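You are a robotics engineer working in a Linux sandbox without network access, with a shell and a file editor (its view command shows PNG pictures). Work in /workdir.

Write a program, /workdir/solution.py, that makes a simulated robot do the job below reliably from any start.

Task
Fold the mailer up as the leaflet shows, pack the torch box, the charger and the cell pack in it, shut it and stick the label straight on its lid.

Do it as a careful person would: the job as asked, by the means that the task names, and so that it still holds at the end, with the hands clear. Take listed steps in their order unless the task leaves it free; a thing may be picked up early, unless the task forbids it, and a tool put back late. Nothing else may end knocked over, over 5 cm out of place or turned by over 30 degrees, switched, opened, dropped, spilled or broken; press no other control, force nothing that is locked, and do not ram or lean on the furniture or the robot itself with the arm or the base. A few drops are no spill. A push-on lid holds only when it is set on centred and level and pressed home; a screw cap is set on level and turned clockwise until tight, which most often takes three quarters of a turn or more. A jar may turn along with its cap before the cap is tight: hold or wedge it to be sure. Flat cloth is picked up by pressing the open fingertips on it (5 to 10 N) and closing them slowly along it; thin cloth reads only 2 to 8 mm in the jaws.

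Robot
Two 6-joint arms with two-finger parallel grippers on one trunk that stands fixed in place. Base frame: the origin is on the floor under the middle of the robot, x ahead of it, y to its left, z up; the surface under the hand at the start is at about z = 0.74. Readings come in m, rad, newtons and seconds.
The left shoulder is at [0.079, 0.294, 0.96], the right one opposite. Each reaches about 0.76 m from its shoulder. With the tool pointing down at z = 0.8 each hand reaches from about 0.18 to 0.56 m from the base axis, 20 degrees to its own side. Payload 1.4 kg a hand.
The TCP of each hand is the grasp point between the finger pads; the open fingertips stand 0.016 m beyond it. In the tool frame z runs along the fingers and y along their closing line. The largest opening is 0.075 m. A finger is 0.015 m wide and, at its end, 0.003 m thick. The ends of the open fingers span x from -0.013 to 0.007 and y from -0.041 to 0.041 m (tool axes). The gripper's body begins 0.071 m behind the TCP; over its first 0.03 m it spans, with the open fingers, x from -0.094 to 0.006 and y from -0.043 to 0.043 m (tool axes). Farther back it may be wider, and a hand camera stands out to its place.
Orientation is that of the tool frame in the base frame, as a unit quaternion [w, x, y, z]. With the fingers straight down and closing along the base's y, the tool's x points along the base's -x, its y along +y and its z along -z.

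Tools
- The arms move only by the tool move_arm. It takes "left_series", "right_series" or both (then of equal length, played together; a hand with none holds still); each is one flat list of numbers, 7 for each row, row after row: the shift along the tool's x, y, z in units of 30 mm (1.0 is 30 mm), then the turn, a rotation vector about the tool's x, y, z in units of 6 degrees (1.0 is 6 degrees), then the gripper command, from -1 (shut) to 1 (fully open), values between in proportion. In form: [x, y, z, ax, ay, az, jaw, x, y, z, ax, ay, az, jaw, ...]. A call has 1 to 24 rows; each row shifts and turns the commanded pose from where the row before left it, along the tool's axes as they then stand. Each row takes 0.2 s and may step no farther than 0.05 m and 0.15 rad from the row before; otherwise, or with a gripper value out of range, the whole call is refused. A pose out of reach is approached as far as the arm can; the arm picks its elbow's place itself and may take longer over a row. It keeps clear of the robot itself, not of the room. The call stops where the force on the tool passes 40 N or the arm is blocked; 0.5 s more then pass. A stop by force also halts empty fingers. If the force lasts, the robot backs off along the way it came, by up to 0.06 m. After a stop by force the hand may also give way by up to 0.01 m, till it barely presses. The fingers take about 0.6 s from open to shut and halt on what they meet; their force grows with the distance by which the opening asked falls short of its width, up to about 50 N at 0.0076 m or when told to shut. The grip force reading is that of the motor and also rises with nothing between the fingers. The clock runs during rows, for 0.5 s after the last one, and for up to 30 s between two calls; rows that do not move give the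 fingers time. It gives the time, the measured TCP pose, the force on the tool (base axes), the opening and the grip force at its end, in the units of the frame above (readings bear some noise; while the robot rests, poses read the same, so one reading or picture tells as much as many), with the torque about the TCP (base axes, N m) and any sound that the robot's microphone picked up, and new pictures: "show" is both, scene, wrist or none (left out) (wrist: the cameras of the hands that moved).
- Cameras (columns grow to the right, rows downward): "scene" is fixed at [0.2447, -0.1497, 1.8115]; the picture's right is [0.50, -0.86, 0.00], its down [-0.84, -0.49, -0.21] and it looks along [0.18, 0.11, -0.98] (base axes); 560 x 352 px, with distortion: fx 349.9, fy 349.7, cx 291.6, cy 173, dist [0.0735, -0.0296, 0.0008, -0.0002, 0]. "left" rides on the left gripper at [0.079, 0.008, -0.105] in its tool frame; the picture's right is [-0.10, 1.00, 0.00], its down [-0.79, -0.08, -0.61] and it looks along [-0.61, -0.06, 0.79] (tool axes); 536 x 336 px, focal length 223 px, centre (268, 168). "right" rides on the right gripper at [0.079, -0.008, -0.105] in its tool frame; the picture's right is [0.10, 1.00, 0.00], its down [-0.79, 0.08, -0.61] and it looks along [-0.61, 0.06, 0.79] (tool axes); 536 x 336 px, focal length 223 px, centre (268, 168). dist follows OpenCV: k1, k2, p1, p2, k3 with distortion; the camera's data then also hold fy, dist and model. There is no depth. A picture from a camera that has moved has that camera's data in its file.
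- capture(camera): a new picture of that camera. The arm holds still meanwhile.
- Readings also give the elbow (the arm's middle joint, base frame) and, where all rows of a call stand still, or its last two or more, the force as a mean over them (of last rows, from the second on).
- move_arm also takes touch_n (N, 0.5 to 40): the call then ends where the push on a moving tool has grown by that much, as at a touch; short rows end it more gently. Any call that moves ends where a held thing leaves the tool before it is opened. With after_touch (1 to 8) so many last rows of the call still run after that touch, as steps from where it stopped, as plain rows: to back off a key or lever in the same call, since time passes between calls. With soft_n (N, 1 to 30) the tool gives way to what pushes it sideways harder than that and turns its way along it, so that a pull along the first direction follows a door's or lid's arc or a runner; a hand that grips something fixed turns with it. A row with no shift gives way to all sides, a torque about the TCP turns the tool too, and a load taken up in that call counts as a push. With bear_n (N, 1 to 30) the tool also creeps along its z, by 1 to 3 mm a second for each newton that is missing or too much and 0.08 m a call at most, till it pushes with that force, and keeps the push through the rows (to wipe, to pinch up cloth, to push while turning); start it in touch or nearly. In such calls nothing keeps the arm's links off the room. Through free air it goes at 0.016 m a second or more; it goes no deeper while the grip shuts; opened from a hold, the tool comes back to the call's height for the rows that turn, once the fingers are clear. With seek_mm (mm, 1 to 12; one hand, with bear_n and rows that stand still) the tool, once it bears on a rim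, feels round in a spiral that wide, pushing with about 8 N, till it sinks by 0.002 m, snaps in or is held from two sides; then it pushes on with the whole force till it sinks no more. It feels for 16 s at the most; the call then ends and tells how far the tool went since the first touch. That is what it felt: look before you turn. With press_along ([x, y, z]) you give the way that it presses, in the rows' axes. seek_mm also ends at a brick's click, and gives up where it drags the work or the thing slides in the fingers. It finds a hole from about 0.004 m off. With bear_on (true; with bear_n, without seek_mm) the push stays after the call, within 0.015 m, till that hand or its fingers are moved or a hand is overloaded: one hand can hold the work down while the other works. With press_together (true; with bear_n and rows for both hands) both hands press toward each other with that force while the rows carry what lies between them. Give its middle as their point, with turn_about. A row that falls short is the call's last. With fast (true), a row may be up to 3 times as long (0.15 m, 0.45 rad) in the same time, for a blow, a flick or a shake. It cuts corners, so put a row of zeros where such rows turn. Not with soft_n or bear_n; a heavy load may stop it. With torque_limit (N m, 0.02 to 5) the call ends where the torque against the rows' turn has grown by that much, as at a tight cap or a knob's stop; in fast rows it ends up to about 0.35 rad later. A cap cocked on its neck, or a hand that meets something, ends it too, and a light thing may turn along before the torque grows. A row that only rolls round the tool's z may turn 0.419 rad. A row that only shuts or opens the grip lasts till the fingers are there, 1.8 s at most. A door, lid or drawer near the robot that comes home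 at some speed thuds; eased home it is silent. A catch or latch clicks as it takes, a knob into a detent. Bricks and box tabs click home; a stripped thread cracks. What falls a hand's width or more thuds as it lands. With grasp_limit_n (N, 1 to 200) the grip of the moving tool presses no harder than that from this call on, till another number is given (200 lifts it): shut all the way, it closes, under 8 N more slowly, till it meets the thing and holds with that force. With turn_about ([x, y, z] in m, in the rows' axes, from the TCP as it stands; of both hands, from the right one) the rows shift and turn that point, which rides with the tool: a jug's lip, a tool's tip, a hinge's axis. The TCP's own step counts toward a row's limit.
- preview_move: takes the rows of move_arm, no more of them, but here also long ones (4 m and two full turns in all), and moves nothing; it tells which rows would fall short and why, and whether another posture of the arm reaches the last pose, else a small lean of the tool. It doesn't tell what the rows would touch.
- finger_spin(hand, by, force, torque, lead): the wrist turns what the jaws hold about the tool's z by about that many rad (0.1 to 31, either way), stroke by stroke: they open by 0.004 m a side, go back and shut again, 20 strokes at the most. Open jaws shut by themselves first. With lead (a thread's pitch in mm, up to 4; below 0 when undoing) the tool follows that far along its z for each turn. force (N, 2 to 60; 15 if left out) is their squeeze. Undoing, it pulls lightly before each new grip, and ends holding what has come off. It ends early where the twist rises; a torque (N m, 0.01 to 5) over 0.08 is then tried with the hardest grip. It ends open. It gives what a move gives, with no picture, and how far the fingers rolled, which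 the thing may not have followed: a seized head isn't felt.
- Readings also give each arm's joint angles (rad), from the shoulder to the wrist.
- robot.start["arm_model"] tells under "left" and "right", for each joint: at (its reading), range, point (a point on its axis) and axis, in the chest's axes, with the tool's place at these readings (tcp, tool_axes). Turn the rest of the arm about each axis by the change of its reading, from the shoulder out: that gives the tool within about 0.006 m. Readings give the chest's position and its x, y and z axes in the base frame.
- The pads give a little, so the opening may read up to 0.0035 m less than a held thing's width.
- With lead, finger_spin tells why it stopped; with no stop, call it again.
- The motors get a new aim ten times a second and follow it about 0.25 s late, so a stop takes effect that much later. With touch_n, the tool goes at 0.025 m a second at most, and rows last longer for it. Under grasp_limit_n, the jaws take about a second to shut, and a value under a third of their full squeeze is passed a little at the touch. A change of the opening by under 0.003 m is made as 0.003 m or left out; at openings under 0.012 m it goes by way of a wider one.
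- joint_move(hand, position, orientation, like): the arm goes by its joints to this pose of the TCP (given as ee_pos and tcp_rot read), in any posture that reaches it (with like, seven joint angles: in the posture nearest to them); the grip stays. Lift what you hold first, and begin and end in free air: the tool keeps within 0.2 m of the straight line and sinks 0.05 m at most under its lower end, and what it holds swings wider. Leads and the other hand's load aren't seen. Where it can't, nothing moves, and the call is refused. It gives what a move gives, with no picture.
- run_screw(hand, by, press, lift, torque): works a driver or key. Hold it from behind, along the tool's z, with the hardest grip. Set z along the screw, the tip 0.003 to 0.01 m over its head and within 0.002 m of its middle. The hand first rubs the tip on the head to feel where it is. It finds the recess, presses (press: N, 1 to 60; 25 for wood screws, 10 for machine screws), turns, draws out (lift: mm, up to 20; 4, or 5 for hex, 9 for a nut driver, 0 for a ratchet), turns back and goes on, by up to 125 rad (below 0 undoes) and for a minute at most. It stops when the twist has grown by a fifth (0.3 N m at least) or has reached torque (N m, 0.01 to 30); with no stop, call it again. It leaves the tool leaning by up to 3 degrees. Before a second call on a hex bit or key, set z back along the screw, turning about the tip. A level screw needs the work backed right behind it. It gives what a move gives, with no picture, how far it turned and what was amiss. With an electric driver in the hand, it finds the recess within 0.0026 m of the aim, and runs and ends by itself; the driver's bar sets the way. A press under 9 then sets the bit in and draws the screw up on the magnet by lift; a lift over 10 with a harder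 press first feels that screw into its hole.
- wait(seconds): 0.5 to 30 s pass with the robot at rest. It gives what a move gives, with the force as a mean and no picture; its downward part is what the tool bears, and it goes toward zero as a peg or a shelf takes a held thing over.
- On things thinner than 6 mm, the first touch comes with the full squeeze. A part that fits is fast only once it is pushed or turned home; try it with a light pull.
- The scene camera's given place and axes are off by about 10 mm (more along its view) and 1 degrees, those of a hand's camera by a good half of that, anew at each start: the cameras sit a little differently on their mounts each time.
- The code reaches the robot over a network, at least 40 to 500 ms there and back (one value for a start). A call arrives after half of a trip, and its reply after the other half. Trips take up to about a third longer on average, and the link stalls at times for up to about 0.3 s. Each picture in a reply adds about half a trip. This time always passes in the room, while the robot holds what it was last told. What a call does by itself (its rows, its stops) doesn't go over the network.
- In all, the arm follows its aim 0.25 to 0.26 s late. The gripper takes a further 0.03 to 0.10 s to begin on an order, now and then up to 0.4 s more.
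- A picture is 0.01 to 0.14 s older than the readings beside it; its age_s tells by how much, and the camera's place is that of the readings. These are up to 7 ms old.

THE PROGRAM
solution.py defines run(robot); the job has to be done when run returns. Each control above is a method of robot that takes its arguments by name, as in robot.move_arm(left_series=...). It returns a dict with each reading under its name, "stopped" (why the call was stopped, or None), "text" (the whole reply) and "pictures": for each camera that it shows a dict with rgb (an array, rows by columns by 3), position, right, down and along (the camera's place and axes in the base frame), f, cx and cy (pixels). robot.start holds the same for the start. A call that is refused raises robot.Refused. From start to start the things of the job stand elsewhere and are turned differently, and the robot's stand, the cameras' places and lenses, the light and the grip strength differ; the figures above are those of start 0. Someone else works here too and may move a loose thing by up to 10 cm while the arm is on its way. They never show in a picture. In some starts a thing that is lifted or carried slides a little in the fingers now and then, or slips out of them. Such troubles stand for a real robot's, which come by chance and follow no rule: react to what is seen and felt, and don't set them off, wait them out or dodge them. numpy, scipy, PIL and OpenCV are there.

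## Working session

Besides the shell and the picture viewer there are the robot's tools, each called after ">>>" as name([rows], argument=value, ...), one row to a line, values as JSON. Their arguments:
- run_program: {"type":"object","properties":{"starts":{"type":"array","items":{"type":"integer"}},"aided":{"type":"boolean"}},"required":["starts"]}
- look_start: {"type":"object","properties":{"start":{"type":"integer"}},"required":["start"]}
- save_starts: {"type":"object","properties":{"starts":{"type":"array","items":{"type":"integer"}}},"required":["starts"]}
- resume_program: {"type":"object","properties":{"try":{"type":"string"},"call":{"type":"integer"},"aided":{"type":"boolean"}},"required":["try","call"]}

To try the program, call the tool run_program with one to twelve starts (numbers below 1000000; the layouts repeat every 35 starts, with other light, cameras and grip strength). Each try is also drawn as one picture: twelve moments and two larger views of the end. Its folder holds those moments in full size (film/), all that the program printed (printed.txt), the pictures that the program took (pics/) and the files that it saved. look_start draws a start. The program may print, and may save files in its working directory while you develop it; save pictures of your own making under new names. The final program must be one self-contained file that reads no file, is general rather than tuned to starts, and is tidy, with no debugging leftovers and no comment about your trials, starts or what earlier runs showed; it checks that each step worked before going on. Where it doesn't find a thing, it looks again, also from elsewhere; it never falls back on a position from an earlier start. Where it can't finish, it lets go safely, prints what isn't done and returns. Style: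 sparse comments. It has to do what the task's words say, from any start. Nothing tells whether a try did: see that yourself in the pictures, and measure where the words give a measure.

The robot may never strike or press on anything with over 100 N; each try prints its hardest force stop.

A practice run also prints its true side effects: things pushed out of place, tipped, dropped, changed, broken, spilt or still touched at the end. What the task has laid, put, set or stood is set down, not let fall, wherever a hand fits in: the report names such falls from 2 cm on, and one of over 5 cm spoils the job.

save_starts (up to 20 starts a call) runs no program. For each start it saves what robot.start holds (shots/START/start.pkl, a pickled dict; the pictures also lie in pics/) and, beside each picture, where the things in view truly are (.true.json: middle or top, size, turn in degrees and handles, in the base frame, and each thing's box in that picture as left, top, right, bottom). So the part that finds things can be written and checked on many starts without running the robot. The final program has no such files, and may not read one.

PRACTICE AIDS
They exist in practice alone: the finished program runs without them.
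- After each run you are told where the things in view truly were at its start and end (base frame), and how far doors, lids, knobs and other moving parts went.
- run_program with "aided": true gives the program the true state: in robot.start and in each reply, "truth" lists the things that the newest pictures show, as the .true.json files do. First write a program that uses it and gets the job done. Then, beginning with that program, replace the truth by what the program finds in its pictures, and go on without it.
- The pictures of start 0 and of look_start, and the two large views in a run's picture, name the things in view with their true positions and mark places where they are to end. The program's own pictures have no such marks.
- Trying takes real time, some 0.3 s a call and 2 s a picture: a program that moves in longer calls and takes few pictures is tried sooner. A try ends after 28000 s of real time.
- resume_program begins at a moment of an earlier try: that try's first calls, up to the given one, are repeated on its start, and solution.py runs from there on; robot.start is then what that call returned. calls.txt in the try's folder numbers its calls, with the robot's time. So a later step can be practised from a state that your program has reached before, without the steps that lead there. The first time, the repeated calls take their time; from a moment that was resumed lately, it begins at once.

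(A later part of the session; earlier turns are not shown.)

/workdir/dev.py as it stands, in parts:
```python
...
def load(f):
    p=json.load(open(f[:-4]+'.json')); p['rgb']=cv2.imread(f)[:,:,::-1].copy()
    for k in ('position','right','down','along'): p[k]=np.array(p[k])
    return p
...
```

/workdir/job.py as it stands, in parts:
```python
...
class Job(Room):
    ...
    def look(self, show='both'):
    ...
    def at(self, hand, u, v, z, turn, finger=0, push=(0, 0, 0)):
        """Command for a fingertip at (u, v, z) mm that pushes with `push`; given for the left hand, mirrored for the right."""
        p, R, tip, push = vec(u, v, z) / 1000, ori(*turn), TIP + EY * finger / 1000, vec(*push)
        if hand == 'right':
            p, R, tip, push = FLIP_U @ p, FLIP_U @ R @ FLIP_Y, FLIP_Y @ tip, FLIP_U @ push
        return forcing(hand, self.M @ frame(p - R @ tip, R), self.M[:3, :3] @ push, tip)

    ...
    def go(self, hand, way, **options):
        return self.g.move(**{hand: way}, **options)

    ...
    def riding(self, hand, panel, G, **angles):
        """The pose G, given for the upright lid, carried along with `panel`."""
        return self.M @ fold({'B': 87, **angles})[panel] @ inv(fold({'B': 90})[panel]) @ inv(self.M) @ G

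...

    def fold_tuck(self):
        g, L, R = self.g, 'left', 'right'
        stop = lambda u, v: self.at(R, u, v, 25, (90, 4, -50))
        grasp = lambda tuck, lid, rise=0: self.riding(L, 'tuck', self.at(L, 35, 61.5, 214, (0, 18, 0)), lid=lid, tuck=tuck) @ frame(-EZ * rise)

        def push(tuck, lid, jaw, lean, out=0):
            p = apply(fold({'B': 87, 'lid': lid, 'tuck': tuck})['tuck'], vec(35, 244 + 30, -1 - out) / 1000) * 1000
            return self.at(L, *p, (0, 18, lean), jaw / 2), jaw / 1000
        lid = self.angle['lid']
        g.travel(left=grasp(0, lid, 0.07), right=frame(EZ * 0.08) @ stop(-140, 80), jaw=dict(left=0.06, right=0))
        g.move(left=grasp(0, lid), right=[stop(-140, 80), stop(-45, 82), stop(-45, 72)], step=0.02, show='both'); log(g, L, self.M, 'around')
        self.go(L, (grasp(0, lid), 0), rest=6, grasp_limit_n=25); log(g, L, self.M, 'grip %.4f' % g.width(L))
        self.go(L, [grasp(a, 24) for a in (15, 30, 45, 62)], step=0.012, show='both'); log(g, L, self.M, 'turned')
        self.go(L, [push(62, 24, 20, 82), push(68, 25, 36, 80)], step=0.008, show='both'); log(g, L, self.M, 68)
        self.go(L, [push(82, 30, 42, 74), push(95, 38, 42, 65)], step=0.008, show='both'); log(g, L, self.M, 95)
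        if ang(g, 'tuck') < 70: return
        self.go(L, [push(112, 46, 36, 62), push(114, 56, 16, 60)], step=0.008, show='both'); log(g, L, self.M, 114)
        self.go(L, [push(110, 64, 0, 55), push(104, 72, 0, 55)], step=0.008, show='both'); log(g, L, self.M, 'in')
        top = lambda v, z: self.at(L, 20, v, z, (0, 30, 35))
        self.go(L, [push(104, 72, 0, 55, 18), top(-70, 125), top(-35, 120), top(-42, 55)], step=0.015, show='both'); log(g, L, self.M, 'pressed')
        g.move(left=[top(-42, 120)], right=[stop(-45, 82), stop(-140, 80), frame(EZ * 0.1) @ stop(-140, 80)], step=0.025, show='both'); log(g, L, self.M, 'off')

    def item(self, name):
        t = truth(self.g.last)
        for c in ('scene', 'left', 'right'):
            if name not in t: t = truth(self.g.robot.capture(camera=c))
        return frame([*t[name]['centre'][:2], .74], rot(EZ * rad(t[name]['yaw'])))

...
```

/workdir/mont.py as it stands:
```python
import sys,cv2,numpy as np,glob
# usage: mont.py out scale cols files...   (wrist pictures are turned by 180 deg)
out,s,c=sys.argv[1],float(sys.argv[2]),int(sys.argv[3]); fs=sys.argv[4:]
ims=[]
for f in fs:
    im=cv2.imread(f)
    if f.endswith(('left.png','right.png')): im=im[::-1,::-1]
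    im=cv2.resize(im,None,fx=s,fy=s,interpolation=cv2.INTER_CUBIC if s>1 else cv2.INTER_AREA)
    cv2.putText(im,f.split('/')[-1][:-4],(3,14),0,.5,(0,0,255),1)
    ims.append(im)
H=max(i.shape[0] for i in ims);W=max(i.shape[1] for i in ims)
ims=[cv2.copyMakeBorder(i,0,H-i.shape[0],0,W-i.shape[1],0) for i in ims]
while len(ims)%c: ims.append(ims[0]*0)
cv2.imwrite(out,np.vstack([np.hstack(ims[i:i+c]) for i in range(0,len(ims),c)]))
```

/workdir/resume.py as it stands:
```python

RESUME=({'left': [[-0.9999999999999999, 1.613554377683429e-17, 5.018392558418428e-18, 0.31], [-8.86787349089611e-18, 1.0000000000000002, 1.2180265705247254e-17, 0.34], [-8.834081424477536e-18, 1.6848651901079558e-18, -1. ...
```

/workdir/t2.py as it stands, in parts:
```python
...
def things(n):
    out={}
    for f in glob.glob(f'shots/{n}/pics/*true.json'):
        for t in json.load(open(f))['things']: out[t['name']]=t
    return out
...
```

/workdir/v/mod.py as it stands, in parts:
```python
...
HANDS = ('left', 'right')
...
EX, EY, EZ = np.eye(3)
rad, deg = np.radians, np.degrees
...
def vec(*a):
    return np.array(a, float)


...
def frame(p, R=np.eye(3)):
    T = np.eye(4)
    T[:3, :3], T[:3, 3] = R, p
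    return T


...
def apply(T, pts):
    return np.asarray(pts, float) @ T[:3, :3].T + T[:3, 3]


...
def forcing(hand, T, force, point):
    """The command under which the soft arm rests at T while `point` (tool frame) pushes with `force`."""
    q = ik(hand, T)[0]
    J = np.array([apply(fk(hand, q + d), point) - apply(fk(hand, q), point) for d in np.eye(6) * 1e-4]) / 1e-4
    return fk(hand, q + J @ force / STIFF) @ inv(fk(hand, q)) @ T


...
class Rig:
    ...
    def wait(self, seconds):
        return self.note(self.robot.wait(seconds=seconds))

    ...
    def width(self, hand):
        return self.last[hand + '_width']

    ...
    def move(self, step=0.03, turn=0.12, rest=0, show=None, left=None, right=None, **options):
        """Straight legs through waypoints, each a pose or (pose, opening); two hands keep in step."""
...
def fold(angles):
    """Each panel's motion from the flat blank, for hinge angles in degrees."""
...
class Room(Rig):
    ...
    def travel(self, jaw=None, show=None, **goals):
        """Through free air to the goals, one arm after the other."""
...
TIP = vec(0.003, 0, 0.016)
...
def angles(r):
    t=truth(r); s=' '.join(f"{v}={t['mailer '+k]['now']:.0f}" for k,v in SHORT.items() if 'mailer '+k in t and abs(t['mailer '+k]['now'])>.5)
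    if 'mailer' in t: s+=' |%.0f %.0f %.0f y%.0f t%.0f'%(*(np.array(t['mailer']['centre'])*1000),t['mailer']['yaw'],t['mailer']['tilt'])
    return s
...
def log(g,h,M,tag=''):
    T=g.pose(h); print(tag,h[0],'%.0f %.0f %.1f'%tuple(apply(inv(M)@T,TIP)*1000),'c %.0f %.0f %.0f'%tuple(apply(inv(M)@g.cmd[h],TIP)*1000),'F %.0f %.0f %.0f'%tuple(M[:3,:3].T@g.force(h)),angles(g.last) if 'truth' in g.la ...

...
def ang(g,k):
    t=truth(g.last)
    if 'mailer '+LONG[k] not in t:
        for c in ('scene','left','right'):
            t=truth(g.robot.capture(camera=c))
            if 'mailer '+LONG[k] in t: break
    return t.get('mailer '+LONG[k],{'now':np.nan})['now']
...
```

>>> resume_program(try="075_start1", call=258, aided=true)

```text
start 1: the program ran to its end; ended at 744 s after 17 calls; force stops 0; side effects: sp mailer flap is still touched; picture: runs/079_start1/film.png
truly, at the start (base frame, m): mailer middle [0.411, 0.055, 0.741], turned -83.0 degrees; torch box middle [0.312, 0.351, 0.753], turned 141.0 degrees; mailer inside top [0.415, 0.055, 0.743], turned -83.0 degrees; charger middle [0.607, 0.314, 0.751], turned 164.0 degrees; cell pack middle [0.317, -0.252, 0.752], turned -79.0 degrees; label middle [0.479, -0.366, 0.815], turned -77.0 degrees; mailer right front ear middle [0.334, -0.078, 0.741], turned to -0.0 degrees (shut 90.0, open 0.0); mailer right wall top middle [0.43, -0.109, 0.741], turned to 0.0 degrees (shut 90.0, open 0.0); mailer right inner wall middle [0.434, -0.143, 0.741], turned to 0.0 degrees (shut 90.0, open 0.0); mailer right outer wall middle [0.426, -0.075, 0.741], turned to 0.0 degrees (shut 90.0, open 0.0); mailer left front ear middle [0.306, 0.166, 0.741], turned to -0.0 degrees (shut 90.0, open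 0.0); mailer front wall middle [0.319, 0.044, 0.741], turned to 0.0 degrees (shut 90.0, open 0.0); mailer left outer wall middle [0.396, 0.184, 0.741], turned to 0.0 degrees (shut 90.0, open 0.0); mailer left wall top middle [0.392, 0.218, 0.741], turned to 0.0 degrees (shut 90.0, open 0.0); mailer left inner wall middle [0.388, 0.252, 0.741], turned to 0.0 degrees (shut 90.0, open 0.0); mailer right back ear middle [0.517, -0.056, 0.741], turned to 0.0 degrees (shut 90.0, open 0.0)
truly, at the end (base frame, m): mailer middle [0.436, 0.017, 0.741], turned -92.0 degrees; torch box middle [0.439, 0.074, 0.756], turned 83.0 degrees; mailer inside top [0.44, 0.017, 0.743], turned -92.0 degrees; charger middle [0.441, 0.025, 0.754], turned 85.0 degrees; cell pack middle [0.441, -0.03, 0.755], turned -91.0 degrees; label middle [0.482, -0.361, 0.815], turned -80.0 degrees; mailer tuck flap middle [0.416, 0.017, 0.918], turned to 49.1 degrees (shut 90.0, open 0.0); mailer back wall middle [0.497, 0.015, 0.773], turned to 90.9 degrees (shut 90.0, open 0.0); mailer right inner wall middle [0.433, -0.075, 0.774], turned to 94.0 degrees (shut 90.0, open 0.0); mailer right outer wall middle [0.433, -0.082, 0.773], turned to 89.6 degrees (shut 90.0, open 0.0); mailer lid middle [0.469, 0.016, 0.858], turned to 25.6 degrees (shut 90.0, open 0.0); mailer right wall top middle [0.433, -0.078, 0.805], turned to 85.9 degrees (shut 90.0, open 0.0); mailer right lid wing middle [0.445, -0.074, 0.849], turned to 81.6 degrees (shut 90.0, open 0.0); mailer front wall middle [0.374, 0.019, 0.773], turned to 89.5 degrees (shut 90.0, open 0.0); mailer left back ear middle [0.472, 0.111, 0.771], turned to 89.6 degrees (shut 90.0, open 0.0); mailer left wall top middle [0.438, 0.112, 0.805],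 turned to 81.0 degrees (shut 90.0, open 0.0)
truly, parts that move: mailer right front ear turns from 90 (shut) to 0 (open) degrees: -0 at the start, -0 to 89.6 on the way, 89.5 at the end; mailer right wall top turns from 90 (shut) to 0 (open) degrees: 0 at the start, 0 to 85.9 on the way, 85.9 at the end; mailer right inner wall turns from 90 (shut) to 0 (open) degrees: 0 at the start, 0 to 98.3 on the way, 94 at the end; mailer right outer wall turns from 90 (shut) to 0 (open) degrees: 0 at the start, 0 to 89.6 on the way, 89.6 at the end; mailer left front ear turns from 90 (shut) to 0 (open) degrees: -0 at the start, -0 to 89.6 on the way, 89.6 at the end; mailer front wall turns from 90 (shut) to 0 (open) degrees: 0 at the start, 0 to 89.5 on the way, 89.5 at the end; mailer left outer wall turns from 90 (shut) to 0 (open) degrees: 0 at the start, 0 to 89.7 on the way, 89.7 at the end; mailer left wall top turns from 90 (shut) to 0 (open) degrees: 0 at the start, 0 to 81 on the way, 81 at the end
Li=103 Lt=76 Lo=90 Rt=81 eRF=90 wL=12 wR=-1 |410 22 741 y-91 t0
around l -125 54 146.7 c -124 54 145 F 0 1 1 Li=103 Lt=76 Lo=90 Ri=98 Rt=81 Ro=90 lid=7 tuck=-6 wL=12 wR=-1 |410 22 741 y-91 t0
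grip 0.0024 0.0024 l -125 55 145.4 c -124 54 145 F 0 -0 1 Li=103 Lt=76 Lo=90 Ri=98 Rt=81 Ro=90 lid=3 tuck=-6 wL=5 wR=6 |408 22 742 y-91 t0
in l -81 27 149.6 c -84 22 143 F 1 -1 -0 Li=103 Lt=76 Lo=90 Ri=98 Rt=81 Ro=90 B=89 lid=7 tuck=-6 wL=92 wR=91 |413 22 746 y-92 t5
down l -83 -16 99.0 c -86 -21 91 F 1 1 3 Lt=76 Lo=90 Rt=81 Ro=90 F=89 lid=46 tuck=-6 eLF=90 eRF=90 wL=90 wR=90 |430 22 741 y-91 t0
eased l -83 4 130.3 c -87 -3 123 F 2 1 0 Li=103 Lt=76 Lo=90 Ri=98 Rt=81 Ro=90 lid=24 tuck=-6 eLF=90 wL=88 wR=88 |429 22 741 y-91 t0
off l -156 -30 151.8 c -157 -31 151 F 2 1 0 Li=103 Lt=76 Lo=90 Ri=98 Rt=81 Ro=90 tuck=-6 eLF=90 wL=83 wR=82 |429 22 741 y-91 t0
Li=103 Lt=76 Lo=90 Ri=98 Rt=81 Ro=90 tuck=-6 eLF=90 wL=83 wR=82 |429 22 741 y-91 t0
around l 35 11 207.9 c 35 11 204 F -1 -0 0 Li=103 Ri=98 Rt=81 Ro=90 F=89 B=91 lid=24 tuck=-6 eRF=90 eLB=90 wR=82 |429 22 741 y-91 t0
grip 0.0024 l 35 11 204.9 c 35 11 204 F -0 -0 1 Li=103 Ri=98 Rt=81 Ro=90 F=89 B=91 lid=21 tuck=-5 eRF=90 eLB=90 wR=79 |429 22 741 y-91 t0
turned l 31 -7 192.2 c 35 -8 180 F -1 -2 4 Li=103 Lt=76 Ri=98 Rt=81 Ro=90 F=89 B=91 lid=21 tuck=62 eLB=90 wR=79 |435 17 743 y-92 t1
68 l 34 -10 177.8 c 35 -13 160 F -1 -1 4 Lt=76 Ri=98 Rt=81 Ro=90 F=89 B=91 lid=22 tuck=53 eLB=90 wR=79 |436 17 741 y-92 t0
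95 l 39 -20 171.2 c 35 -37 126 F -2 2 6 Lt=81 Ri=98 Rt=81 Ro=90 F=90 B=91 lid=24 tuck=52 eLB=90 wR=81 |436 17 742 y-92 t1
24.6
25.6
```

```bash
cd /workdir; ls runs/079_start1/pics | grep png | tail -22 | tr '\n' ' '; python mont.py v/m.png 0.9 3 $(ls runs/079_start1/pics/*_left.png | tail -6 | head -4) $(ls runs/079_start1/pics/*_right.png | tail -2)
```

```text
328_scene.png 330_left.png 330_right.png 330_scene.png 331_left.png 331_right.png 331_scene.png 332_left.png 332_right.png 332_scene.png 333_left.png 333_right.png 333_scene.png 336_left.png 336_right.png 336_scene.png 338_left.png 338_scene.png 339_left.png 339_scene.png 340_left.png 340_scene.png 
```

View /workdir/v/m.png

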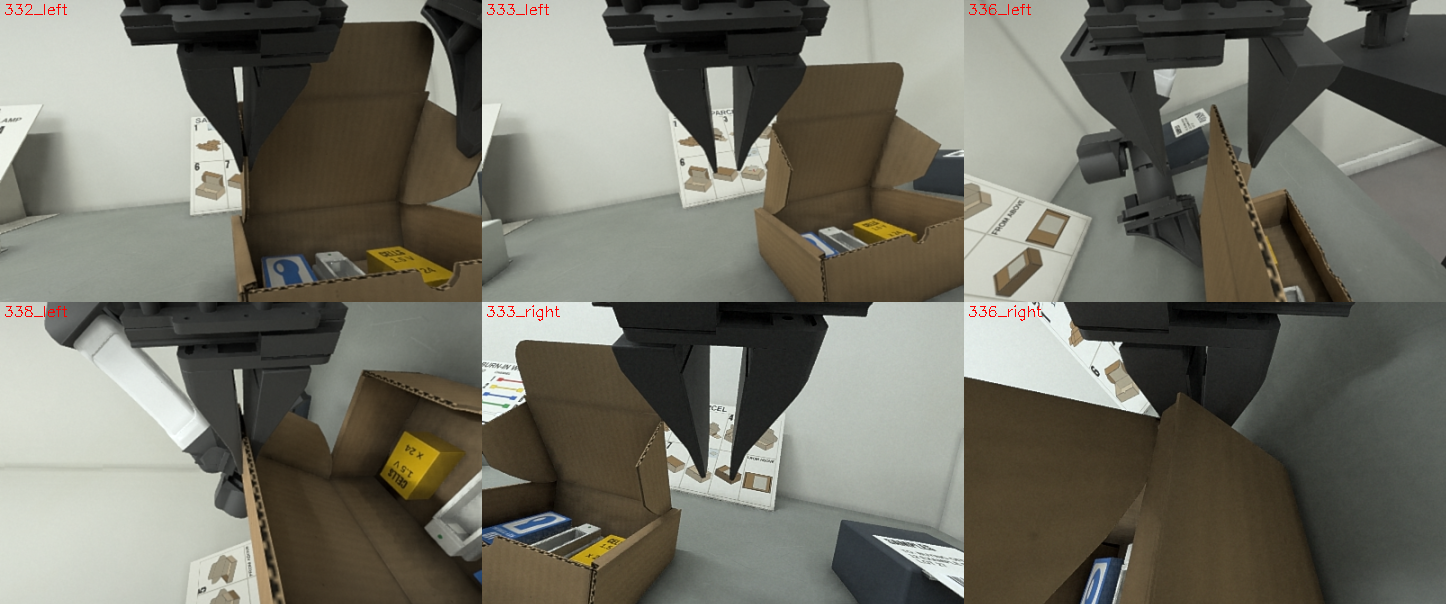

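```bash
cd /workdir; python mont.py v/m.png 1.4 2 runs/079_start1/pics/{339,340}_left.png; python crop.py 2>&1 | tail -1; cat crop.py; ls runs/079_start1/film
```

```text
IndexError: list index out of range
import sys,cv2,numpy as np
# usage: crop.py out scale cols x0 y0 x1 y1 files...  (coords in the 180deg-turned wrist picture)
out,s,c=sys.argv[1],float(sys.argv[2]),int(sys.argv[3]); x0,y0,x1,y1=map(int,sys.argv[4:8]); ims=[]
for f in sys.argv[8:]:
    im=cv2.imread(f)
    if f.endswith(('left.png','right.png')): im=im[::-1,::-1]
    im=cv2.resize(im[y0:y1,x0:x1],None,fx=s,fy=s,interpolation=cv2.INTER_CUBIC); cv2.putText(im,f.split('/')[-1][:-4],(3,14),0,.5,(0,0,255),1); ims.append(im)
while len(ims)%c: ims.append(ims[0]*0)
cv2.imwrite(out,np.vstack([np.hstack(ims[i:i+c]) for i in range(0,len(ims),c)]))
00_642s.png
01_647s.png
02_658s.png
03_666s.png
04_670s.png
05_673s.png
06_689s.png
07_698s.png
08_699s.png
09_702s.png
10_744s.png
11_744s.png
```

View /workdir/v/m.png

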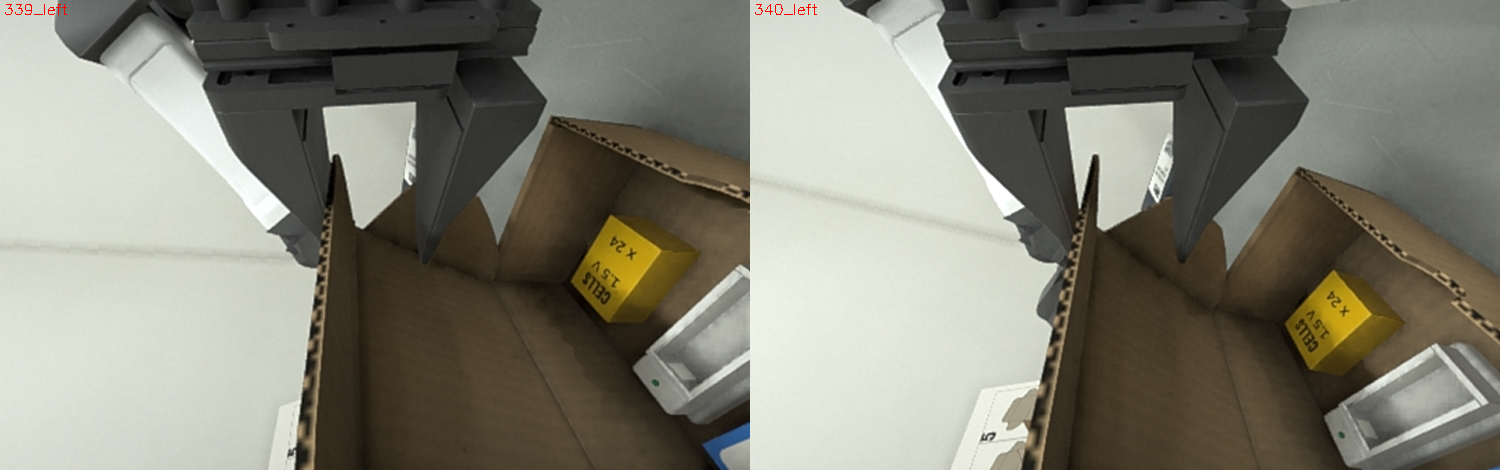

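```bash
cd /workdir
tail -12 runs/079_start1/calls.txt | head -8; python - <<'E'
s=open('job.py').read()
a=s.index("    def fold_tuck"); b=s.index("    def item")
s=s[:a]+'''    def take_tuck(self):
        g, L, R = self.g, 'left', 'right'
        stop = lambda u, v: self.at(R, u, v, 25, (90, 4, -50))
        grasp = lambda tuck, lid, rise=0: self.riding(L, 'tuck', self.at(L, 35, 61.5, 214, (0, 18, 0)), lid=lid, tuck=tuck) @ frame(-EZ * rise)
        lid = self.angle['lid']
        g.travel(left=grasp(0, lid, 0.07), right=frame(EZ * 0.08) @ stop(-140, 80), jaw=dict(left=0.06, right=0))
        g.move(left=grasp(0, lid), right=[stop(-140, 80), stop(-45, 82), stop(-45, 72)], step=0.02, show='both'); log(g, L, self.M, 'around')
        self.go(L, (grasp(0, lid), 0), rest=6, grasp_limit_n=25); log(g, L, self.M, 'grip %.4f' % g.width(L))

    def fold_tuck(self):
        g, L, R = self.g, 'left', 'right'
        stop = lambda u, v, force=0: self.at(R, u, v, 25, (90, 4, -50), 0, (0, -force, 0))
        grasp = lambda tuck, lid, force=0: forcing(L, self.riding(L, 'tuck', self.at(L, 35, 61.5, 214, (0, 18, 0)), lid=lid, tuck=tuck), -EZ * force, TIP)

        def push(tuck, lid, jaw, lean, force=0, out=0):
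            p = apply(fold({'B': 89, 'lid': lid, 'tuck': tuck})['tuck'], vec(35, 244 + 31, -1 - out) / 1000) * 1000
            return self.at(L, *p, (0, 18, lean), jaw / 2, (0, force * np.sin(rad(lid)), -force * np.cos(rad(lid)))), jaw / 1000
        g.move(left=[grasp(0, 35, 6), grasp(3, 50, 5)], right=stop(-45, 69), step=0.012, show='both'); log(g, L, self.M, 'through')
        self.go(L, [grasp(10, 72, 3)], step=0.012, show='both'); log(g, L, self.M, 'low')
        self.go(L, [grasp(24, 58, 1), grasp(42, 44, 1), grasp(54, 34, 1)], step=0.012, show='both'); log(g, L, self.M, 'turned')
        self.go(L, [push(54, 34, 20, 80, 4), push(56, 34, 36, 72, 6)], step=0.008, show='both'); log(g, L, self.M, 'tip')
        for tuck, lid, jaw, lean in ((72, 35, 42, 68), (90, 40, 42, 62), (108, 46, 36, 60), (120, 54, 16, 58), (120, 64, 0, 58), (115, 74, 0, 58), (110, 84, 0, 58)):
            g.move(left=push(tuck, lid, jaw, lean, 6), right=stop(-45, 68, 5 * np.sin(rad(lid))), step=0.008, show='both'); log(g, L, self.M, tuck)
            if lid == 46 and ang(g, 'tuck') < 70: return
        top = lambda v, z: self.at(L, 20, v, z, (0, 30, 35))
        g.move(left=[push(100, 76, 0, 58), push(100, 76, 0, 58, 0, 18)], right=stop(-45, 68), step=0.01, show='both'); log(g, L, self.M, 'out')
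        self.go(L, [top(-75, 125), top(-35, 120), top(-42, 50)], step=0.015, show='both'); log(g, L, self.M, 'pressed')
        g.move(left=[top(-42, 120)], right=[stop(-45, 82), stop(-140, 80), frame(EZ * 0.1) @ stop(-140, 80)], step=0.025, show='both'); log(g, L, self.M, 'off')

'''+s[b:]
open('job.py','w').write(s)
E
cat > m2.py <<'E'

def run(robot):
    j=Job(robot); g=j.g; L,R=HANDS
    j.angle.update(F=88,B=88,Lo=90,Lt=90,Li=90,Ro=90,Rt=90,Ri=90,eLF=90,eLB=90,eRF=90,eRB=90,lid=22,wL=85,wR=85); j.look(); j.things={k:v for k,v in j.things.items() if k=='feeder'}
    print(angles(g.last))
    j.fold_tuck()
    for i in range(2):
        g.wait(10); print(ang(g,'lid'))
E
```

```text
264 670.3 s move_arm
265 672.6 s move_arm
266 676.4 s move_arm
267 681.9 s move_arm
268 686.5 s move_arm
269 689.3 s move_arm
270 694.3 s move_arm
271 697.5 s move_arm
```

```bash
cd /workdir; tail -18 runs/079_start1/calls.txt | tr '\n' ';'; python - <<'E'
import pickle,numpy as np
for t,c,j in pickle.load(open('runs/079_start1/cmds.pkl','rb')): print(round(t,1),np.round(np.array(c['left'])[:3,3],3),j['left'])
E
```

```text
258 647.1 s move_arm;259 652.5 s move_arm;260 656.1 s move_arm;261 657.8 s move_arm;262 662.3 s move_arm;263 666.3 s move_arm;264 670.3 s move_arm;265 672.6 s move_arm;266 676.4 s move_arm;267 681.9 s move_arm;268 686.5 s move_arm;269 689.3 s move_arm;270 694.3 s move_arm;271 697.5 s move_arm;272 699.3 s move_arm;273 701.7 s move_arm;274 722.9 s wait;275 743.8 s wait;652.5 [0.31 0.34 0.93] 0.04
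656.1 [0.458 0.18  0.952] 0.05
657.8 [0.465 0.15  0.901] 0.05
662.3 [0.465 0.15  0.901] 0
666.3 [0.427 0.106 0.898] 0
670.3 [0.376 0.108 0.838] 0
672.6 [0.397 0.109 0.874] 0
676.4 [0.371 0.181 0.903] 0.014
681.9 [0.371 0.181 0.903] 0.014
686.5 [0.41  0.011 1.021] 0.06
689.3 [ 0.434 -0.011  0.959] 0.06
694.3 [ 0.434 -0.011  0.959] 0
697.5 [ 0.404 -0.01   0.922] 0
699.3 [ 0.399 -0.01   0.903] 0.036
701.7 [ 0.376 -0.01   0.873] 0.042
```

```bash
cd /workdir; python res.py 079_start1 270; ./mk.sh lib.py card.py world.py xl.py job.py m2.py resume.py; ANG="dict(lid=23,B=88,wL=85,wR=85,tuck=80)" python dry.py .429 .022 -91
```

```text
694.3 694.3
built
calls 14
```

>>> resume_program(try="079_start1", call=270, aided=true)

```text
start 1: the program ran to its end; ended at 733 s after 9 calls; force stops 0; side effects: sp mailer back is still touched; sp mailer lid is still touched; sp mailer flap is still touched; picture: runs/080_start1/film.png
truly, at the start (base frame, m): mailer middle [0.411, 0.055, 0.741], turned -83.0 degrees; torch box middle [0.312, 0.351, 0.753], turned 141.0 degrees; mailer inside top [0.415, 0.055, 0.743], turned -83.0 degrees; charger middle [0.607, 0.314, 0.751], turned 164.0 degrees; cell pack middle [0.317, -0.252, 0.752], turned -79.0 degrees; label middle [0.479, -0.366, 0.815], turned -77.0 degrees; mailer right front ear middle [0.334, -0.078, 0.741], turned to -0.0 degrees (shut 90.0, open 0.0); mailer right wall top middle [0.43, -0.109, 0.741], turned to 0.0 degrees (shut 90.0, open 0.0); mailer right inner wall middle [0.434, -0.143, 0.741], turned to 0.0 degrees (shut 90.0, open 0.0); mailer right outer wall middle [0.426, -0.075, 0.741], turned to 0.0 degrees (shut 90.0, open 0.0); mailer left front ear middle [0.306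, 0.166, 0.741], turned to -0.0 degrees (shut 90.0, open 0.0); mailer front wall middle [0.319, 0.044, 0.741], turned to 0.0 degrees (shut 90.0, open 0.0); mailer left outer wall middle [0.396, 0.184, 0.741], turned to 0.0 degrees (shut 90.0, open 0.0); mailer left wall top middle [0.392, 0.218, 0.741], turned to 0.0 degrees (shut 90.0, open 0.0); mailer left inner wall middle [0.388, 0.252, 0.741], turned to 0.0 degrees (shut 90.0, open 0.0); mailer right back ear middle [0.517, -0.056, 0.741], turned to 0.0 degrees (shut 90.0, open 0.0)
truly, at the end (base frame, m): mailer middle [0.428, 0.018, 0.741], turned -100.0 degrees; label middle [0.482, -0.361, 0.815], turned -80.0 degrees; mailer tuck flap middle [0.355, 0.031, 0.863], turned to 14.4 degrees (shut 90.0, open 0.0); mailer back wall middle [0.488, 0.008, 0.773], turned to 90.7 degrees (shut 90.0, open 0.0); mailer lid middle [0.434, 0.017, 0.831], turned to 63.1 degrees (shut 90.0, open 0.0); mailer front wall middle [0.367, 0.029, 0.773], turned to 89.5 degrees (shut 90.0, open 0.0); mailer right lid wing middle [0.408, -0.067, 0.81], turned to 88.4 degrees (shut 90.0, open 0.0); mailer right outer wall middle [0.411, -0.079, 0.773], turned to 89.6 degrees (shut 90.0, open 0.0); mailer right wall top middle [0.411, -0.076, 0.805], turned to 90.1 degrees (shut 90.0, open 0.0); mailer left wall top middle [0.444, 0.112, 0.805], turned to 88.6 degrees (shut 90.0, open 0.0); label feeder middle [0.517, -0.355, 0.777], turned -80.0 degrees; leaflet middle [0.851, -0.003, 0.873], turned -89.0 degrees
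truly, parts that move: mailer right front ear turns from 90 (shut) to 0 (open) degrees: -0 at the start, -0 to 89.6 on the way, 89.5 at the end; mailer right wall top turns from 90 (shut) to 0 (open) degrees: 0 at the start, 0 to 90.2 on the way, 90.1 at the end; mailer right inner wall turns from 90 (shut) to 0 (open) degrees: 0 at the start, 0 to 98.3 on the way, 89.2 at the end; mailer right outer wall turns from 90 (shut) to 0 (open) degrees: 0 at the start, 0 to 89.6 on the way, 89.6 at the end; mailer left front ear turns from 90 (shut) to 0 (open) degrees: -0 at the start, -0 to -0 on the way, -0 at the end; mailer front wall turns from 90 (shut) to 0 (open) degrees: 0 at the start, 0 to 89.5 on the way, 89.5 at the end; mailer left outer wall turns from 90 (shut) to 0 (open) degrees: 0 at the start, 0 to 89.7 on the way, 89.7 at the end; mailer left wall top turns from 90 (shut) to 0 (open) degrees: 0 at the start, 0 to 88.6 on the way, 88.6 at the end
Ri=98 Rt=81 Ro=90 F=89 B=91 lid=21 tuck=-5 eRF=90 wL=79 wR=79 |429 22 741 y-91 t0
through l 36 -37 183.3 c 22 -61 134 F -1 -2 5 Li=91 Lt=89 Ri=89 Rt=90 Ro=90 F=90 B=91 lid=38 tuck=11 wR=87 |430 21 741 y-91 t0
low l 31 -77 116.5 c 31 -79 98 F -1 -2 4 Lt=89 Ri=89 Rt=90 Ro=90 F=90 B=90 lid=74 tuck=3 wR=89 |437 18 742 y-91 t0
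turned l 34 -30 168.6 c 34 -28 163 F -4 -7 5 Ri=89 Rt=90 Ro=90 F=90 B=90 lid=46 tuck=35 wR=88 |453 16 746 y-93 t2
tip l 28 -40 132.8 c 23 -42 124 F -0 0 -1 Ri=89 Rt=90 Ro=90 F=90 B=90 lid=56 tuck=16 wR=88 |448 16 741 y-95 t0
72 l 23 -46 116.1 c 23 -47 112 F -3 -1 1 Lt=89 Ri=89 Rt=90 Ro=90 F=90 B=91 lid=58 tuck=15 wR=88 |431 18 741 y-99 t0
90 l 25 -47 109.7 c 22 -52 100 F -0 -1 0 Lt=89 Ri=89 Rt=90 Ro=90 F=90 B=91 lid=60 tuck=15 wR=88 |427 19 741 y-100 t0
108 l 26 -44 106.5 c 23 -48 90 F -2 -3 4 Lt=89 Rt=90 Ro=90 F=90 B=91 lid=63 tuck=15 wR=88 |428 18 741 y-100 t0
62.9
63.1
```

```bash
cd /workdir
python - <<'E'
s=open('job.py').read()
a=s.index("        def push(tuck, lid, jaw, lean, force=0, out=0):"); b=s.index("        top = lambda v, z: self.at(L, 20, v, z, (0, 30, 35))")
s=s[:a]+'''        def push(tuck, lid, jaw, lean, r=46, force=0, out=0):
            p = apply(fold({'B': 90, 'lid': lid, 'tuck': tuck})['tuck'], vec(35, 244 + r, -1 - out) / 1000) * 1000
            return self.at(L, *p, (0, 18, lean), jaw / 2, (0, force * np.sin(rad(lid)), -force * np.cos(rad(lid)))), jaw / 1000
        g.move(left=[grasp(0, 32, 6), grasp(3, 42, 6)], right=stop(-45, 69), step=0.012, show='both'); log(g, L, self.M, 'through')
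        self.go(L, [grasp(15, 38, 1), grasp(35, 36, 1), grasp(53, 35, 1)], step=0.012, show='both'); log(g, L, self.M, 'turned')
        self.look(); lid, tuck = self.angle['lid'], self.angle['tuck']
        self.go(L, [push(tuck, lid, 14, 84, 32, 1), push(tuck, lid, 30, 76, 46, 1), push(tuck, lid, 30, 66, 46, 4)], step=0.008, show='both'); log(g, L, self.M, 'tip')
        for tuck, lid, jaw, lean, r in ((70, 35, 30, 62, 46), (90, 38, 30, 60, 46), (108, 44, 24, 60, 44), (115, 50, 0, 58, 30), (120, 62, 0, 58, 28), (115, 74, 0, 58, 28), (110, 84, 0, 58, 28)):
            g.move(left=push(tuck, lid, jaw, lean, r, 190 / r), right=stop(-45, 68, 170 / r * np.sin(rad(lid))), step=0.008, show='both'); log(g, L, self.M, tuck)
            if lid == 44 and ang(g, 'tuck') < 70: return
'''+s[b:]
s=s.replace("[push(100, 76, 0, 58), push(100, 76, 0, 58, 0, 18)]","[push(100, 76, 0, 58, 28), push(100, 76, 0, 58, 28, 0, 18)]")
open('job.py','w').write(s)
E
./mk.sh lib.py card.py world.py xl.py job.py m2.py resume.py; ANG="dict(lid=35,B=88,wL=85,wR=85,tuck=50)" python dry.py .429 .022 -91
```

```text
built
calls 6
```

>>> resume_program(try="079_start1", call=270, aided=true)

```text
start 1: the program ran to its end; ended at 731 s after 8 calls; force stops 0; side effects: sp mailer lid is still touched; sp mailer flap is still touched; sp mailer back is still touched; picture: runs/081_start1/film.png
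truly, at the start (base frame, m): mailer middle [0.411, 0.055, 0.741], turned -83.0 degrees; torch box middle [0.312, 0.351, 0.753], turned 141.0 degrees; mailer inside top [0.415, 0.055, 0.743], turned -83.0 degrees; charger middle [0.607, 0.314, 0.751], turned 164.0 degrees; cell pack middle [0.317, -0.252, 0.752], turned -79.0 degrees; label middle [0.479, -0.366, 0.815], turned -77.0 degrees; mailer right front ear middle [0.334, -0.078, 0.741], turned to -0.0 degrees (shut 90.0, open 0.0); mailer right wall top middle [0.43, -0.109, 0.741], turned to 0.0 degrees (shut 90.0, open 0.0); mailer right inner wall middle [0.434, -0.143, 0.741], turned to 0.0 degrees (shut 90.0, open 0.0); mailer right outer wall middle [0.426, -0.075, 0.741], turned to 0.0 degrees (shut 90.0, open 0.0); mailer left front ear middle [0.306, 0.166, 0.741], turned to -0.0 degrees (shut 90.0, open 0.0); mailer front wall middle [0.319, 0.044, 0.741], turned to 0.0 degrees (shut 90.0, open 0.0); mailer left outer wall middle [0.396, 0.184, 0.741], turned to 0.0 degrees (shut 90.0, open 0.0); mailer left wall top middle [0.392, 0.218, 0.741], turned to 0.0 degrees (shut 90.0, open 0.0); mailer left inner wall middle [0.388, 0.252, 0.741], turned to 0.0 degrees (shut 90.0, open 0.0); mailer right back ear middle [0.517, -0.056, 0.741], turned to 0.0 degrees (shut 90.0, open 0.0)
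truly, at the end (base frame, m): mailer middle [0.443, 0.014, 0.742], turned -95.0 degrees; label middle [0.482, -0.361, 0.815], turned -80.0 degrees; mailer tuck flap middle [0.364, 0.02, 0.846], turned to 10.2 degrees (shut 90.0, open 0.0); mailer back wall middle [0.505, 0.009, 0.773], turned to 89.6 degrees (shut 90.0, open 0.0); mailer front wall middle [0.381, 0.019, 0.773], turned to 89.5 degrees (shut 90.0, open 0.0); mailer right outer wall middle [0.435, -0.085, 0.773], turned to 89.6 degrees (shut 90.0, open 0.0); mailer lid middle [0.448, 0.013, 0.823], turned to 72.1 degrees (shut 90.0, open 0.0); mailer right lid wing middle [0.433, -0.073, 0.801], turned to 88.5 degrees (shut 90.0, open 0.0); mailer right wall top middle [0.435, -0.081, 0.805], turned to 90.1 degrees (shut 90.0, open 0.0); mailer left wall top middle [0.451, 0.108, 0.805], turned to 85.6 degrees (shut 90.0, open 0.0); label feeder middle [0.517, -0.355, 0.777], turned -80.0 degrees; leaflet middle [0.851, -0.003, 0.873], turned -89.0 degrees
truly, parts that move: mailer right front ear turns from 90 (shut) to 0 (open) degrees: -0 at the start, -0 to 89.5 on the way, 89.5 at the end; mailer right wall top turns from 90 (shut) to 0 (open) degrees: 0 at the start, 0 to 90.1 on the way, 90.1 at the end; mailer right inner wall turns from 90 (shut) to 0 (open) degrees: 0 at the start, 0 to 98.3 on the way, 89.3 at the end; mailer right outer wall turns from 90 (shut) to 0 (open) degrees: 0 at the start, 0 to 89.6 on the way, 89.6 at the end; mailer left front ear turns from 90 (shut) to 0 (open) degrees: -0 at the start, -0 to -0 on the way, -0 at the end; mailer front wall turns from 90 (shut) to 0 (open) degrees: 0 at the start, 0 to 89.5 on the way, 89.5 at the end; mailer left outer wall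 turns from 90 (shut) to 0 (open) degrees: 0 at the start, 0 to 0 on the way, 0 at the end; mailer left wall top turns from 90 (shut) to 0 (open) degrees: 0 at the start, 0 to 86.4 on the way, 85.6 at the end
Li=103 Ri=98 Rt=81 Ro=90 F=89 B=91 lid=21 tuck=-5 eRF=90 eLB=90 wR=79 |429 22 741 y-91 t0
through l 36 -16 198.7 c 19 -51 143 F -1 2 8 Ri=94 Rt=86 Ro=90 F=89 B=91 lid=25 tuck=17 eRF=90 eLB=90 wR=81 |426 22 741 y-91 t0
turned l 31 -26 184.9 c 34 -29 162 F -2 -1 7 Lt=86 Ri=93 Rt=87 Ro=90 F=90 B=91 lid=26 tuck=59 eLB=90 wR=82 |431 18 741 y-91 t0
tip l 35 -34 180.1 c 27 -46 145 F 1 1 2 Li=94 Ri=93 Rt=87 Ro=90 F=90 B=91 lid=26 tuck=45 eLB=90 wR=82 |431 18 744 y-91 t3
70 l 36 -54 154.1 c 26 -62 123 F 1 -1 3 Ri=89 Rt=90 Ro=90 F=90 B=91 lid=43 tuck=31 wR=88 |422 16 741 y-95 t0
90 l 38 -55 132.0 c 26 -60 105 F -1 -4 4 Lt=86 Ri=89 Rt=90 Ro=90 F=90 B=91 lid=56 tuck=28 wR=88 |431 14 742 y-93 t0
108 l 36 -54 108.6 c 26 -51 90 F -2 -8 4 Lt=86 Rt=90 Ro=90 F=90 B=90 lid=72 tuck=11 wR=88 |442 14 742 y-95 t0
71.9
72.1
```

```bash
cd /workdir
python - <<'E'
s=open('job.py').read()
a=s.index("    def take_tuck"); b=s.index("    def item")
s=s[:a]+'''    def tuck_grasp(self, tuck, lid, rise=0):
        return self.riding('left', 'tuck', self.at('left', 35, 61.5, 214, (0, 18, 0)), lid=lid, tuck=tuck) @ frame(-EZ * rise)

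    def take_tuck(self):
        g, L = self.g, 'left'
        lid = self.angle['lid']
        g.travel(left=self.tuck_grasp(0, lid, 0.07), jaw=0.06)
        self.go(L, self.tuck_grasp(0, lid), step=0.02, show='both'); log(g, L, self.M, 'around')
        self.go(L, (self.tuck_grasp(0, lid), 0), rest=6, grasp_limit_n=25); log(g, L, self.M, 'grip %.4f' % g.width(L))

    def fold_tuck(self):
        g, L = self.g, 'left'

        def push(tuck, jaw, lean, r, force=3.5):
            p = apply(fold({'B': 90, 'lid': 22, 'tuck': tuck})['tuck'], vec(35, 244 + r, -1) / 1000) * 1000
            a = rad(tuck + 22)
            return self.at(L, *p, (0, 18, lean), jaw / 2, (0, -force * np.cos(a), -force * np.sin(a))), jaw / 1000
        self.go(L, [self.tuck_grasp(a, 23) for a in (15, 30, 45, 62)], step=0.012, show='both'); log(g, L, self.M, 'turned')
        self.look()
        self.go(L, [push(60, 14, 82, 34, 2), push(58, 26, 70, 50, 2), push(60, 26, 58, 49)], step=0.008, show='both'); log(g, L, self.M, 'tip')
        self.go(L, [push(76, 26, 56, 47), push(92, 26, 54, 45), push(110, 26, 52, 44)], step=0.008, show='both'); log(g, L, self.M, 'pushed')
        self.go(L, [push(80, 26, 54, 50, 0), push(45, 26, 50, 60, 0), push(20, 26, 40, 85, 0)], step=0.015, show='both'); log(g, L, self.M, 'off')

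    def shut_lid(self):
        g, L = self.g, 'left'

        def astride(lid, depth, jaw, behind=0, tilt=0, force=0):
            p = apply(fold({'B': 90, 'lid': lid})['lid'], vec(0, 244 - depth, -behind) / 1000) * 1000
            return self.at(L, *p, (0, 0, lid - tilt), max(jaw, 6) / 2, (0, 0, -force)), jaw / 1000
        self.look()
        self.go(L, astride(22, -65, 48, 8), step=0.025, show='both'); log(g, L, self.M, 'above')
        self.go(L, [astride(22, -10, 48, 8), astride(22, 20, 46, 5, force=2), astride(22, 48, 38, 2, force=2)], step=0.01, show='both'); log(g, L, self.M, 'astride')
        self.go(L, [astride(22, 50, a, force=1) for a in (28, 18, 8, 0)], step=0.003, rest=5, grasp_limit_n=25, show='both'); log(g, L, self.M, 'pinched %.4f' % g.width(L))
        self.go(L, [astride(30, 50, 0, force=8), astride(42, 50, 0, force=10)], step=0.012, show='both'); log(g, L, self.M, 'through')
        self.go(L, [astride(55, 50, 0, force=5), astride(72, 50, 0, force=3)], step=0.012, show='both'); log(g, L, self.M, 'low')
        self.look()
        self.go(L, [astride(72, 50, 14, force=3), astride(72, 30, 16, force=3), astride(72, 14, 22, 0, 10, 3)], step=0.006, show='both'); log(g, L, self.M, 'drawn')
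        self.go(L, [astride(72, 14, 28, 0, 30, 3), astride(74, 14, 55, 0, 35, 3)], step=0.006, show='both'); log(g, L, self.M, 'tilted')
        self.go(L, [astride(90, 16, 55, 0, 50, 4), astride(90, 16, 55, 0, 50, 12)], step=0.008, rest=3, show='both'); log(g, L, self.M, 'pressed')
        self.go(L, [astride(90, 16, 55, 70, 50)], step=0.02, show='both'); log(g, L, self.M, 'off')

'''+s[b:]
open('job.py','w').write(s)
s=open('m2.py').read()
s=s.replace("    j.fold_tuck()\n","    j.fold_tuck()\n    if not ang(g,'tuck')>42: return\n    j.shut_lid()\n")
open('m2.py','w').write(s)
E
./mk.sh lib.py card.py world.py xl.py job.py m2.py resume.py; ANG="dict(lid=22,B=88,wL=85,wR=85,tuck=50)" python dry.py .429 .022 -91
```

```text
built
calls 13
```

>>> resume_program(try="079_start1", call=270, aided=true)

```text
start 1: the program ran to its end; ended at 707 s after 4 calls; force stops 0; side effects: none; picture: runs/082_start1/film.png
truly, at the start (base frame, m): mailer middle [0.411, 0.055, 0.741], turned -83.0 degrees; torch box middle [0.312, 0.351, 0.753], turned 141.0 degrees; mailer inside top [0.415, 0.055, 0.743], turned -83.0 degrees; charger middle [0.607, 0.314, 0.751], turned 164.0 degrees; cell pack middle [0.317, -0.252, 0.752], turned -79.0 degrees; label middle [0.479, -0.366, 0.815], turned -77.0 degrees; mailer right front ear middle [0.334, -0.078, 0.741], turned to -0.0 degrees (shut 90.0, open 0.0); mailer right wall top middle [0.43, -0.109, 0.741], turned to 0.0 degrees (shut 90.0, open 0.0); mailer right inner wall middle [0.434, -0.143, 0.741], turned to 0.0 degrees (shut 90.0, open 0.0); mailer right outer wall middle [0.426, -0.075, 0.741], turned to 0.0 degrees (shut 90.0, open 0.0); mailer left front ear middle [0.306, 0.166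, 0.741], turned to -0.0 degrees (shut 90.0, open 0.0); mailer front wall middle [0.319, 0.044, 0.741], turned to 0.0 degrees (shut 90.0, open 0.0); mailer left outer wall middle [0.396, 0.184, 0.741], turned to 0.0 degrees (shut 90.0, open 0.0); mailer left wall top middle [0.392, 0.218, 0.741], turned to 0.0 degrees (shut 90.0, open 0.0); mailer left inner wall middle [0.388, 0.252, 0.741], turned to 0.0 degrees (shut 90.0, open 0.0); mailer right back ear middle [0.517, -0.056, 0.741], turned to 0.0 degrees (shut 90.0, open 0.0)
truly, at the end (base frame, m): mailer middle [0.41, 0.016, 0.741], turned -103.0 degrees; mailer inside top [0.414, 0.016, 0.743], turned -103.0 degrees; charger middle [0.406, 0.022, 0.754], turned 71.0 degrees; cell pack middle [0.391, -0.031, 0.755], turned -104.0 degrees; label middle [0.482, -0.361, 0.815], turned -80.0 degrees; mailer tuck flap middle [0.404, 0.018, 0.933], turned to 27.8 degrees (shut 90.0, open 0.0); mailer back wall middle [0.469, 0.003, 0.773], turned to 90.7 degrees (shut 90.0, open 0.0); mailer right inner wall middle [0.39, -0.073, 0.775], turned to 98.0 degrees (shut 90.0, open 0.0); mailer lid middle [0.447, 0.008, 0.86], turned to 21.4 degrees (shut 90.0, open 0.0); mailer right outer wall middle [0.388, -0.08, 0.773], turned to 89.6 degrees (shut 90.0, open 0.0); mailer right wall top middle [0.389, -0.076, 0.805], turned to 81.3 degrees (shut 90.0, open 0.0); mailer right lid wing middle [0.406, -0.076, 0.852], turned to 79.0 degrees (shut 90.0, open 0.0); mailer left inner wall middle [0.43, 0.106, 0.775], turned to 99.6 degrees (shut 90.0, open 0.0); mailer front wall middle [0.35, 0.03, 0.773], turned to 89.5 degrees (shut 90.0, open 0.0); mailer left wall top middle [0.431, 0.109, 0.805], turned to 79.6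 degrees (shut 90.0, open 0.0); label feeder middle [0.517, -0.355, 0.777], turned -80.0 degrees
truly, parts that move: mailer right front ear turns from 90 (shut) to 0 (open) degrees: -0 at the start, -0 to 89.5 on the way, 89.5 at the end; mailer right wall top turns from 90 (shut) to 0 (open) degrees: 0 at the start, 0 to 81.3 on the way, 81.3 at the end; mailer right inner wall turns from 90 (shut) to 0 (open) degrees: 0 at the start, 0 to 98.3 on the way, 98 at the end; mailer right outer wall turns from 90 (shut) to 0 (open) degrees: 0 at the start, 0 to 89.6 on the way, 89.6 at the end; mailer left front ear turns from 90 (shut) to 0 (open) degrees: -0 at the start, -0 to -0 on the way, -0 at the end; mailer front wall turns from 90 (shut) to 0 (open) degrees: 0 at the start, 0 to 89.5 on the way, 89.5 at the end; mailer left outer wall turns from 90 (shut) to 0 (open) degrees: 0 at the start, 0 to 0 on the way, 0 at the end; mailer left wall top turns from 90 (shut) to 0 (open) degrees: 0 at the start, 0 to 79.7 on the way, 79.6 at the end
Li=103 Ri=98 Rt=81 Ro=90 F=89 B=91 lid=21 tuck=-5 eRF=90 eLB=90 wR=79 |429 22 741 y-91 t0
turned l 32 -5 194.2 c 35 -6 181 F -3 -3 4 Li=103 Lt=76 Ri=98 Rt=81 Ro=90 F=89 B=91 lid=21 tuck=61 eLB=90 wR=79 |435 18 744 y-92 t2
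tip l 35 -32 186.7 c 28 -49 148 F -1 2 3 Lt=80 Ri=98 Rt=81 Ro=90 F=90 B=91 lid=24 tuck=46 eLB=90 wR=80 |436 18 747 y-92 t5
pushed l 39 -6 179.2 c 27 -27 126 F -1 -0 6 Ri=98 Rt=81 Ro=90 F=90 B=91 lid=24 tuck=34 eRF=90 eLB=90 wR=80 |437 18 741 y-92 t0
off l 35 -49 230.1 c 35 -48 232 F -1 -1 -3 Li=100 Ri=98 Rt=81 Ro=90 F=90 B=91 lid=21 tuck=28 eLB=90 wR=79 |410 16 741 y-103 t0
```

```bash
cd /workdir
python - <<'E'
s=open('job.py').read()
a=s.index("    def fold_tuck"); b=s.index("        self.go(L, [astride(30, 50, 0, force=8)")
s=s[:a]+'''    def fold_tuck(self):
        g, L = self.g, 'left'
        self.go(L, [self.tuck_grasp(a, 23) for a in (15, 30, 45, 62, 45, 30)], step=0.012, show='both'); log(g, L, self.M, 'turned')
        self.go(L, [(self.tuck_grasp(30, 23), 0.03)] * 2 + [self.tuck_grasp(30, 23, 0.055)], step=0.02, show='both'); log(g, L, self.M, 'off')

    def shut_lid(self):
        g, L = self.g, 'left'

        def astride(lid, depth, jaw, behind=0, tilt=0, force=0, along=0):
            p = apply(fold({'B': 90, 'lid': lid})['lid'], vec(0, 244 - depth, -behind) / 1000) * 1000
            return self.at(L, *p, (0, 0, lid - tilt), max(jaw, 6) / 2, (0, along * 0.3, -force - along)), jaw / 1000

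        def crease(tuck, force, behind, r=45):
            return astride(22, -r * np.cos(rad(tuck)), r * np.sin(rad(tuck)) + behind - 1, behind, along=force)
        self.look()
        self.go(L, [astride(22, -85, 25, 20), crease(5, 0, 20)], step=0.025, show='both'); log(g, L, self.M, 'above')
        for way in ([(28, 0, 15), (45, 3, 12), (60, 6, 10)], [(75, 7, 10), (90, 8, 10)], [(105, 8, 9), (120, 8, 6)], [(135, 7, 3), (150, 5, 1)]):
            self.go(L, [crease(*a) for a in way], step=0.006, show='both'); log(g, L, self.M, way[-1][0])
        self.go(L, [astride(22, 46, 14, force=2), astride(22, 50, 0, force=1)], step=0.003, rest=5, grasp_limit_n=25, show='both'); log(g, L, self.M, 'pinched %.4f' % g.width(L))
        if ang(g, 'tuck') < 140: return
'''+s[b:]
open('job.py','w').write(s)
s=open('m2.py').read()
s=s.replace("    if not ang(g,'tuck')>42: return\n","")
open('m2.py','w').write(s)
E
./mk.sh lib.py card.py world.py xl.py job.py m2.py resume.py; ANG="dict(lid=22,B=88,wL=85,wR=85,tuck=150)" python dry.py .429 .022 -91
```

```text
built
calls 14
```

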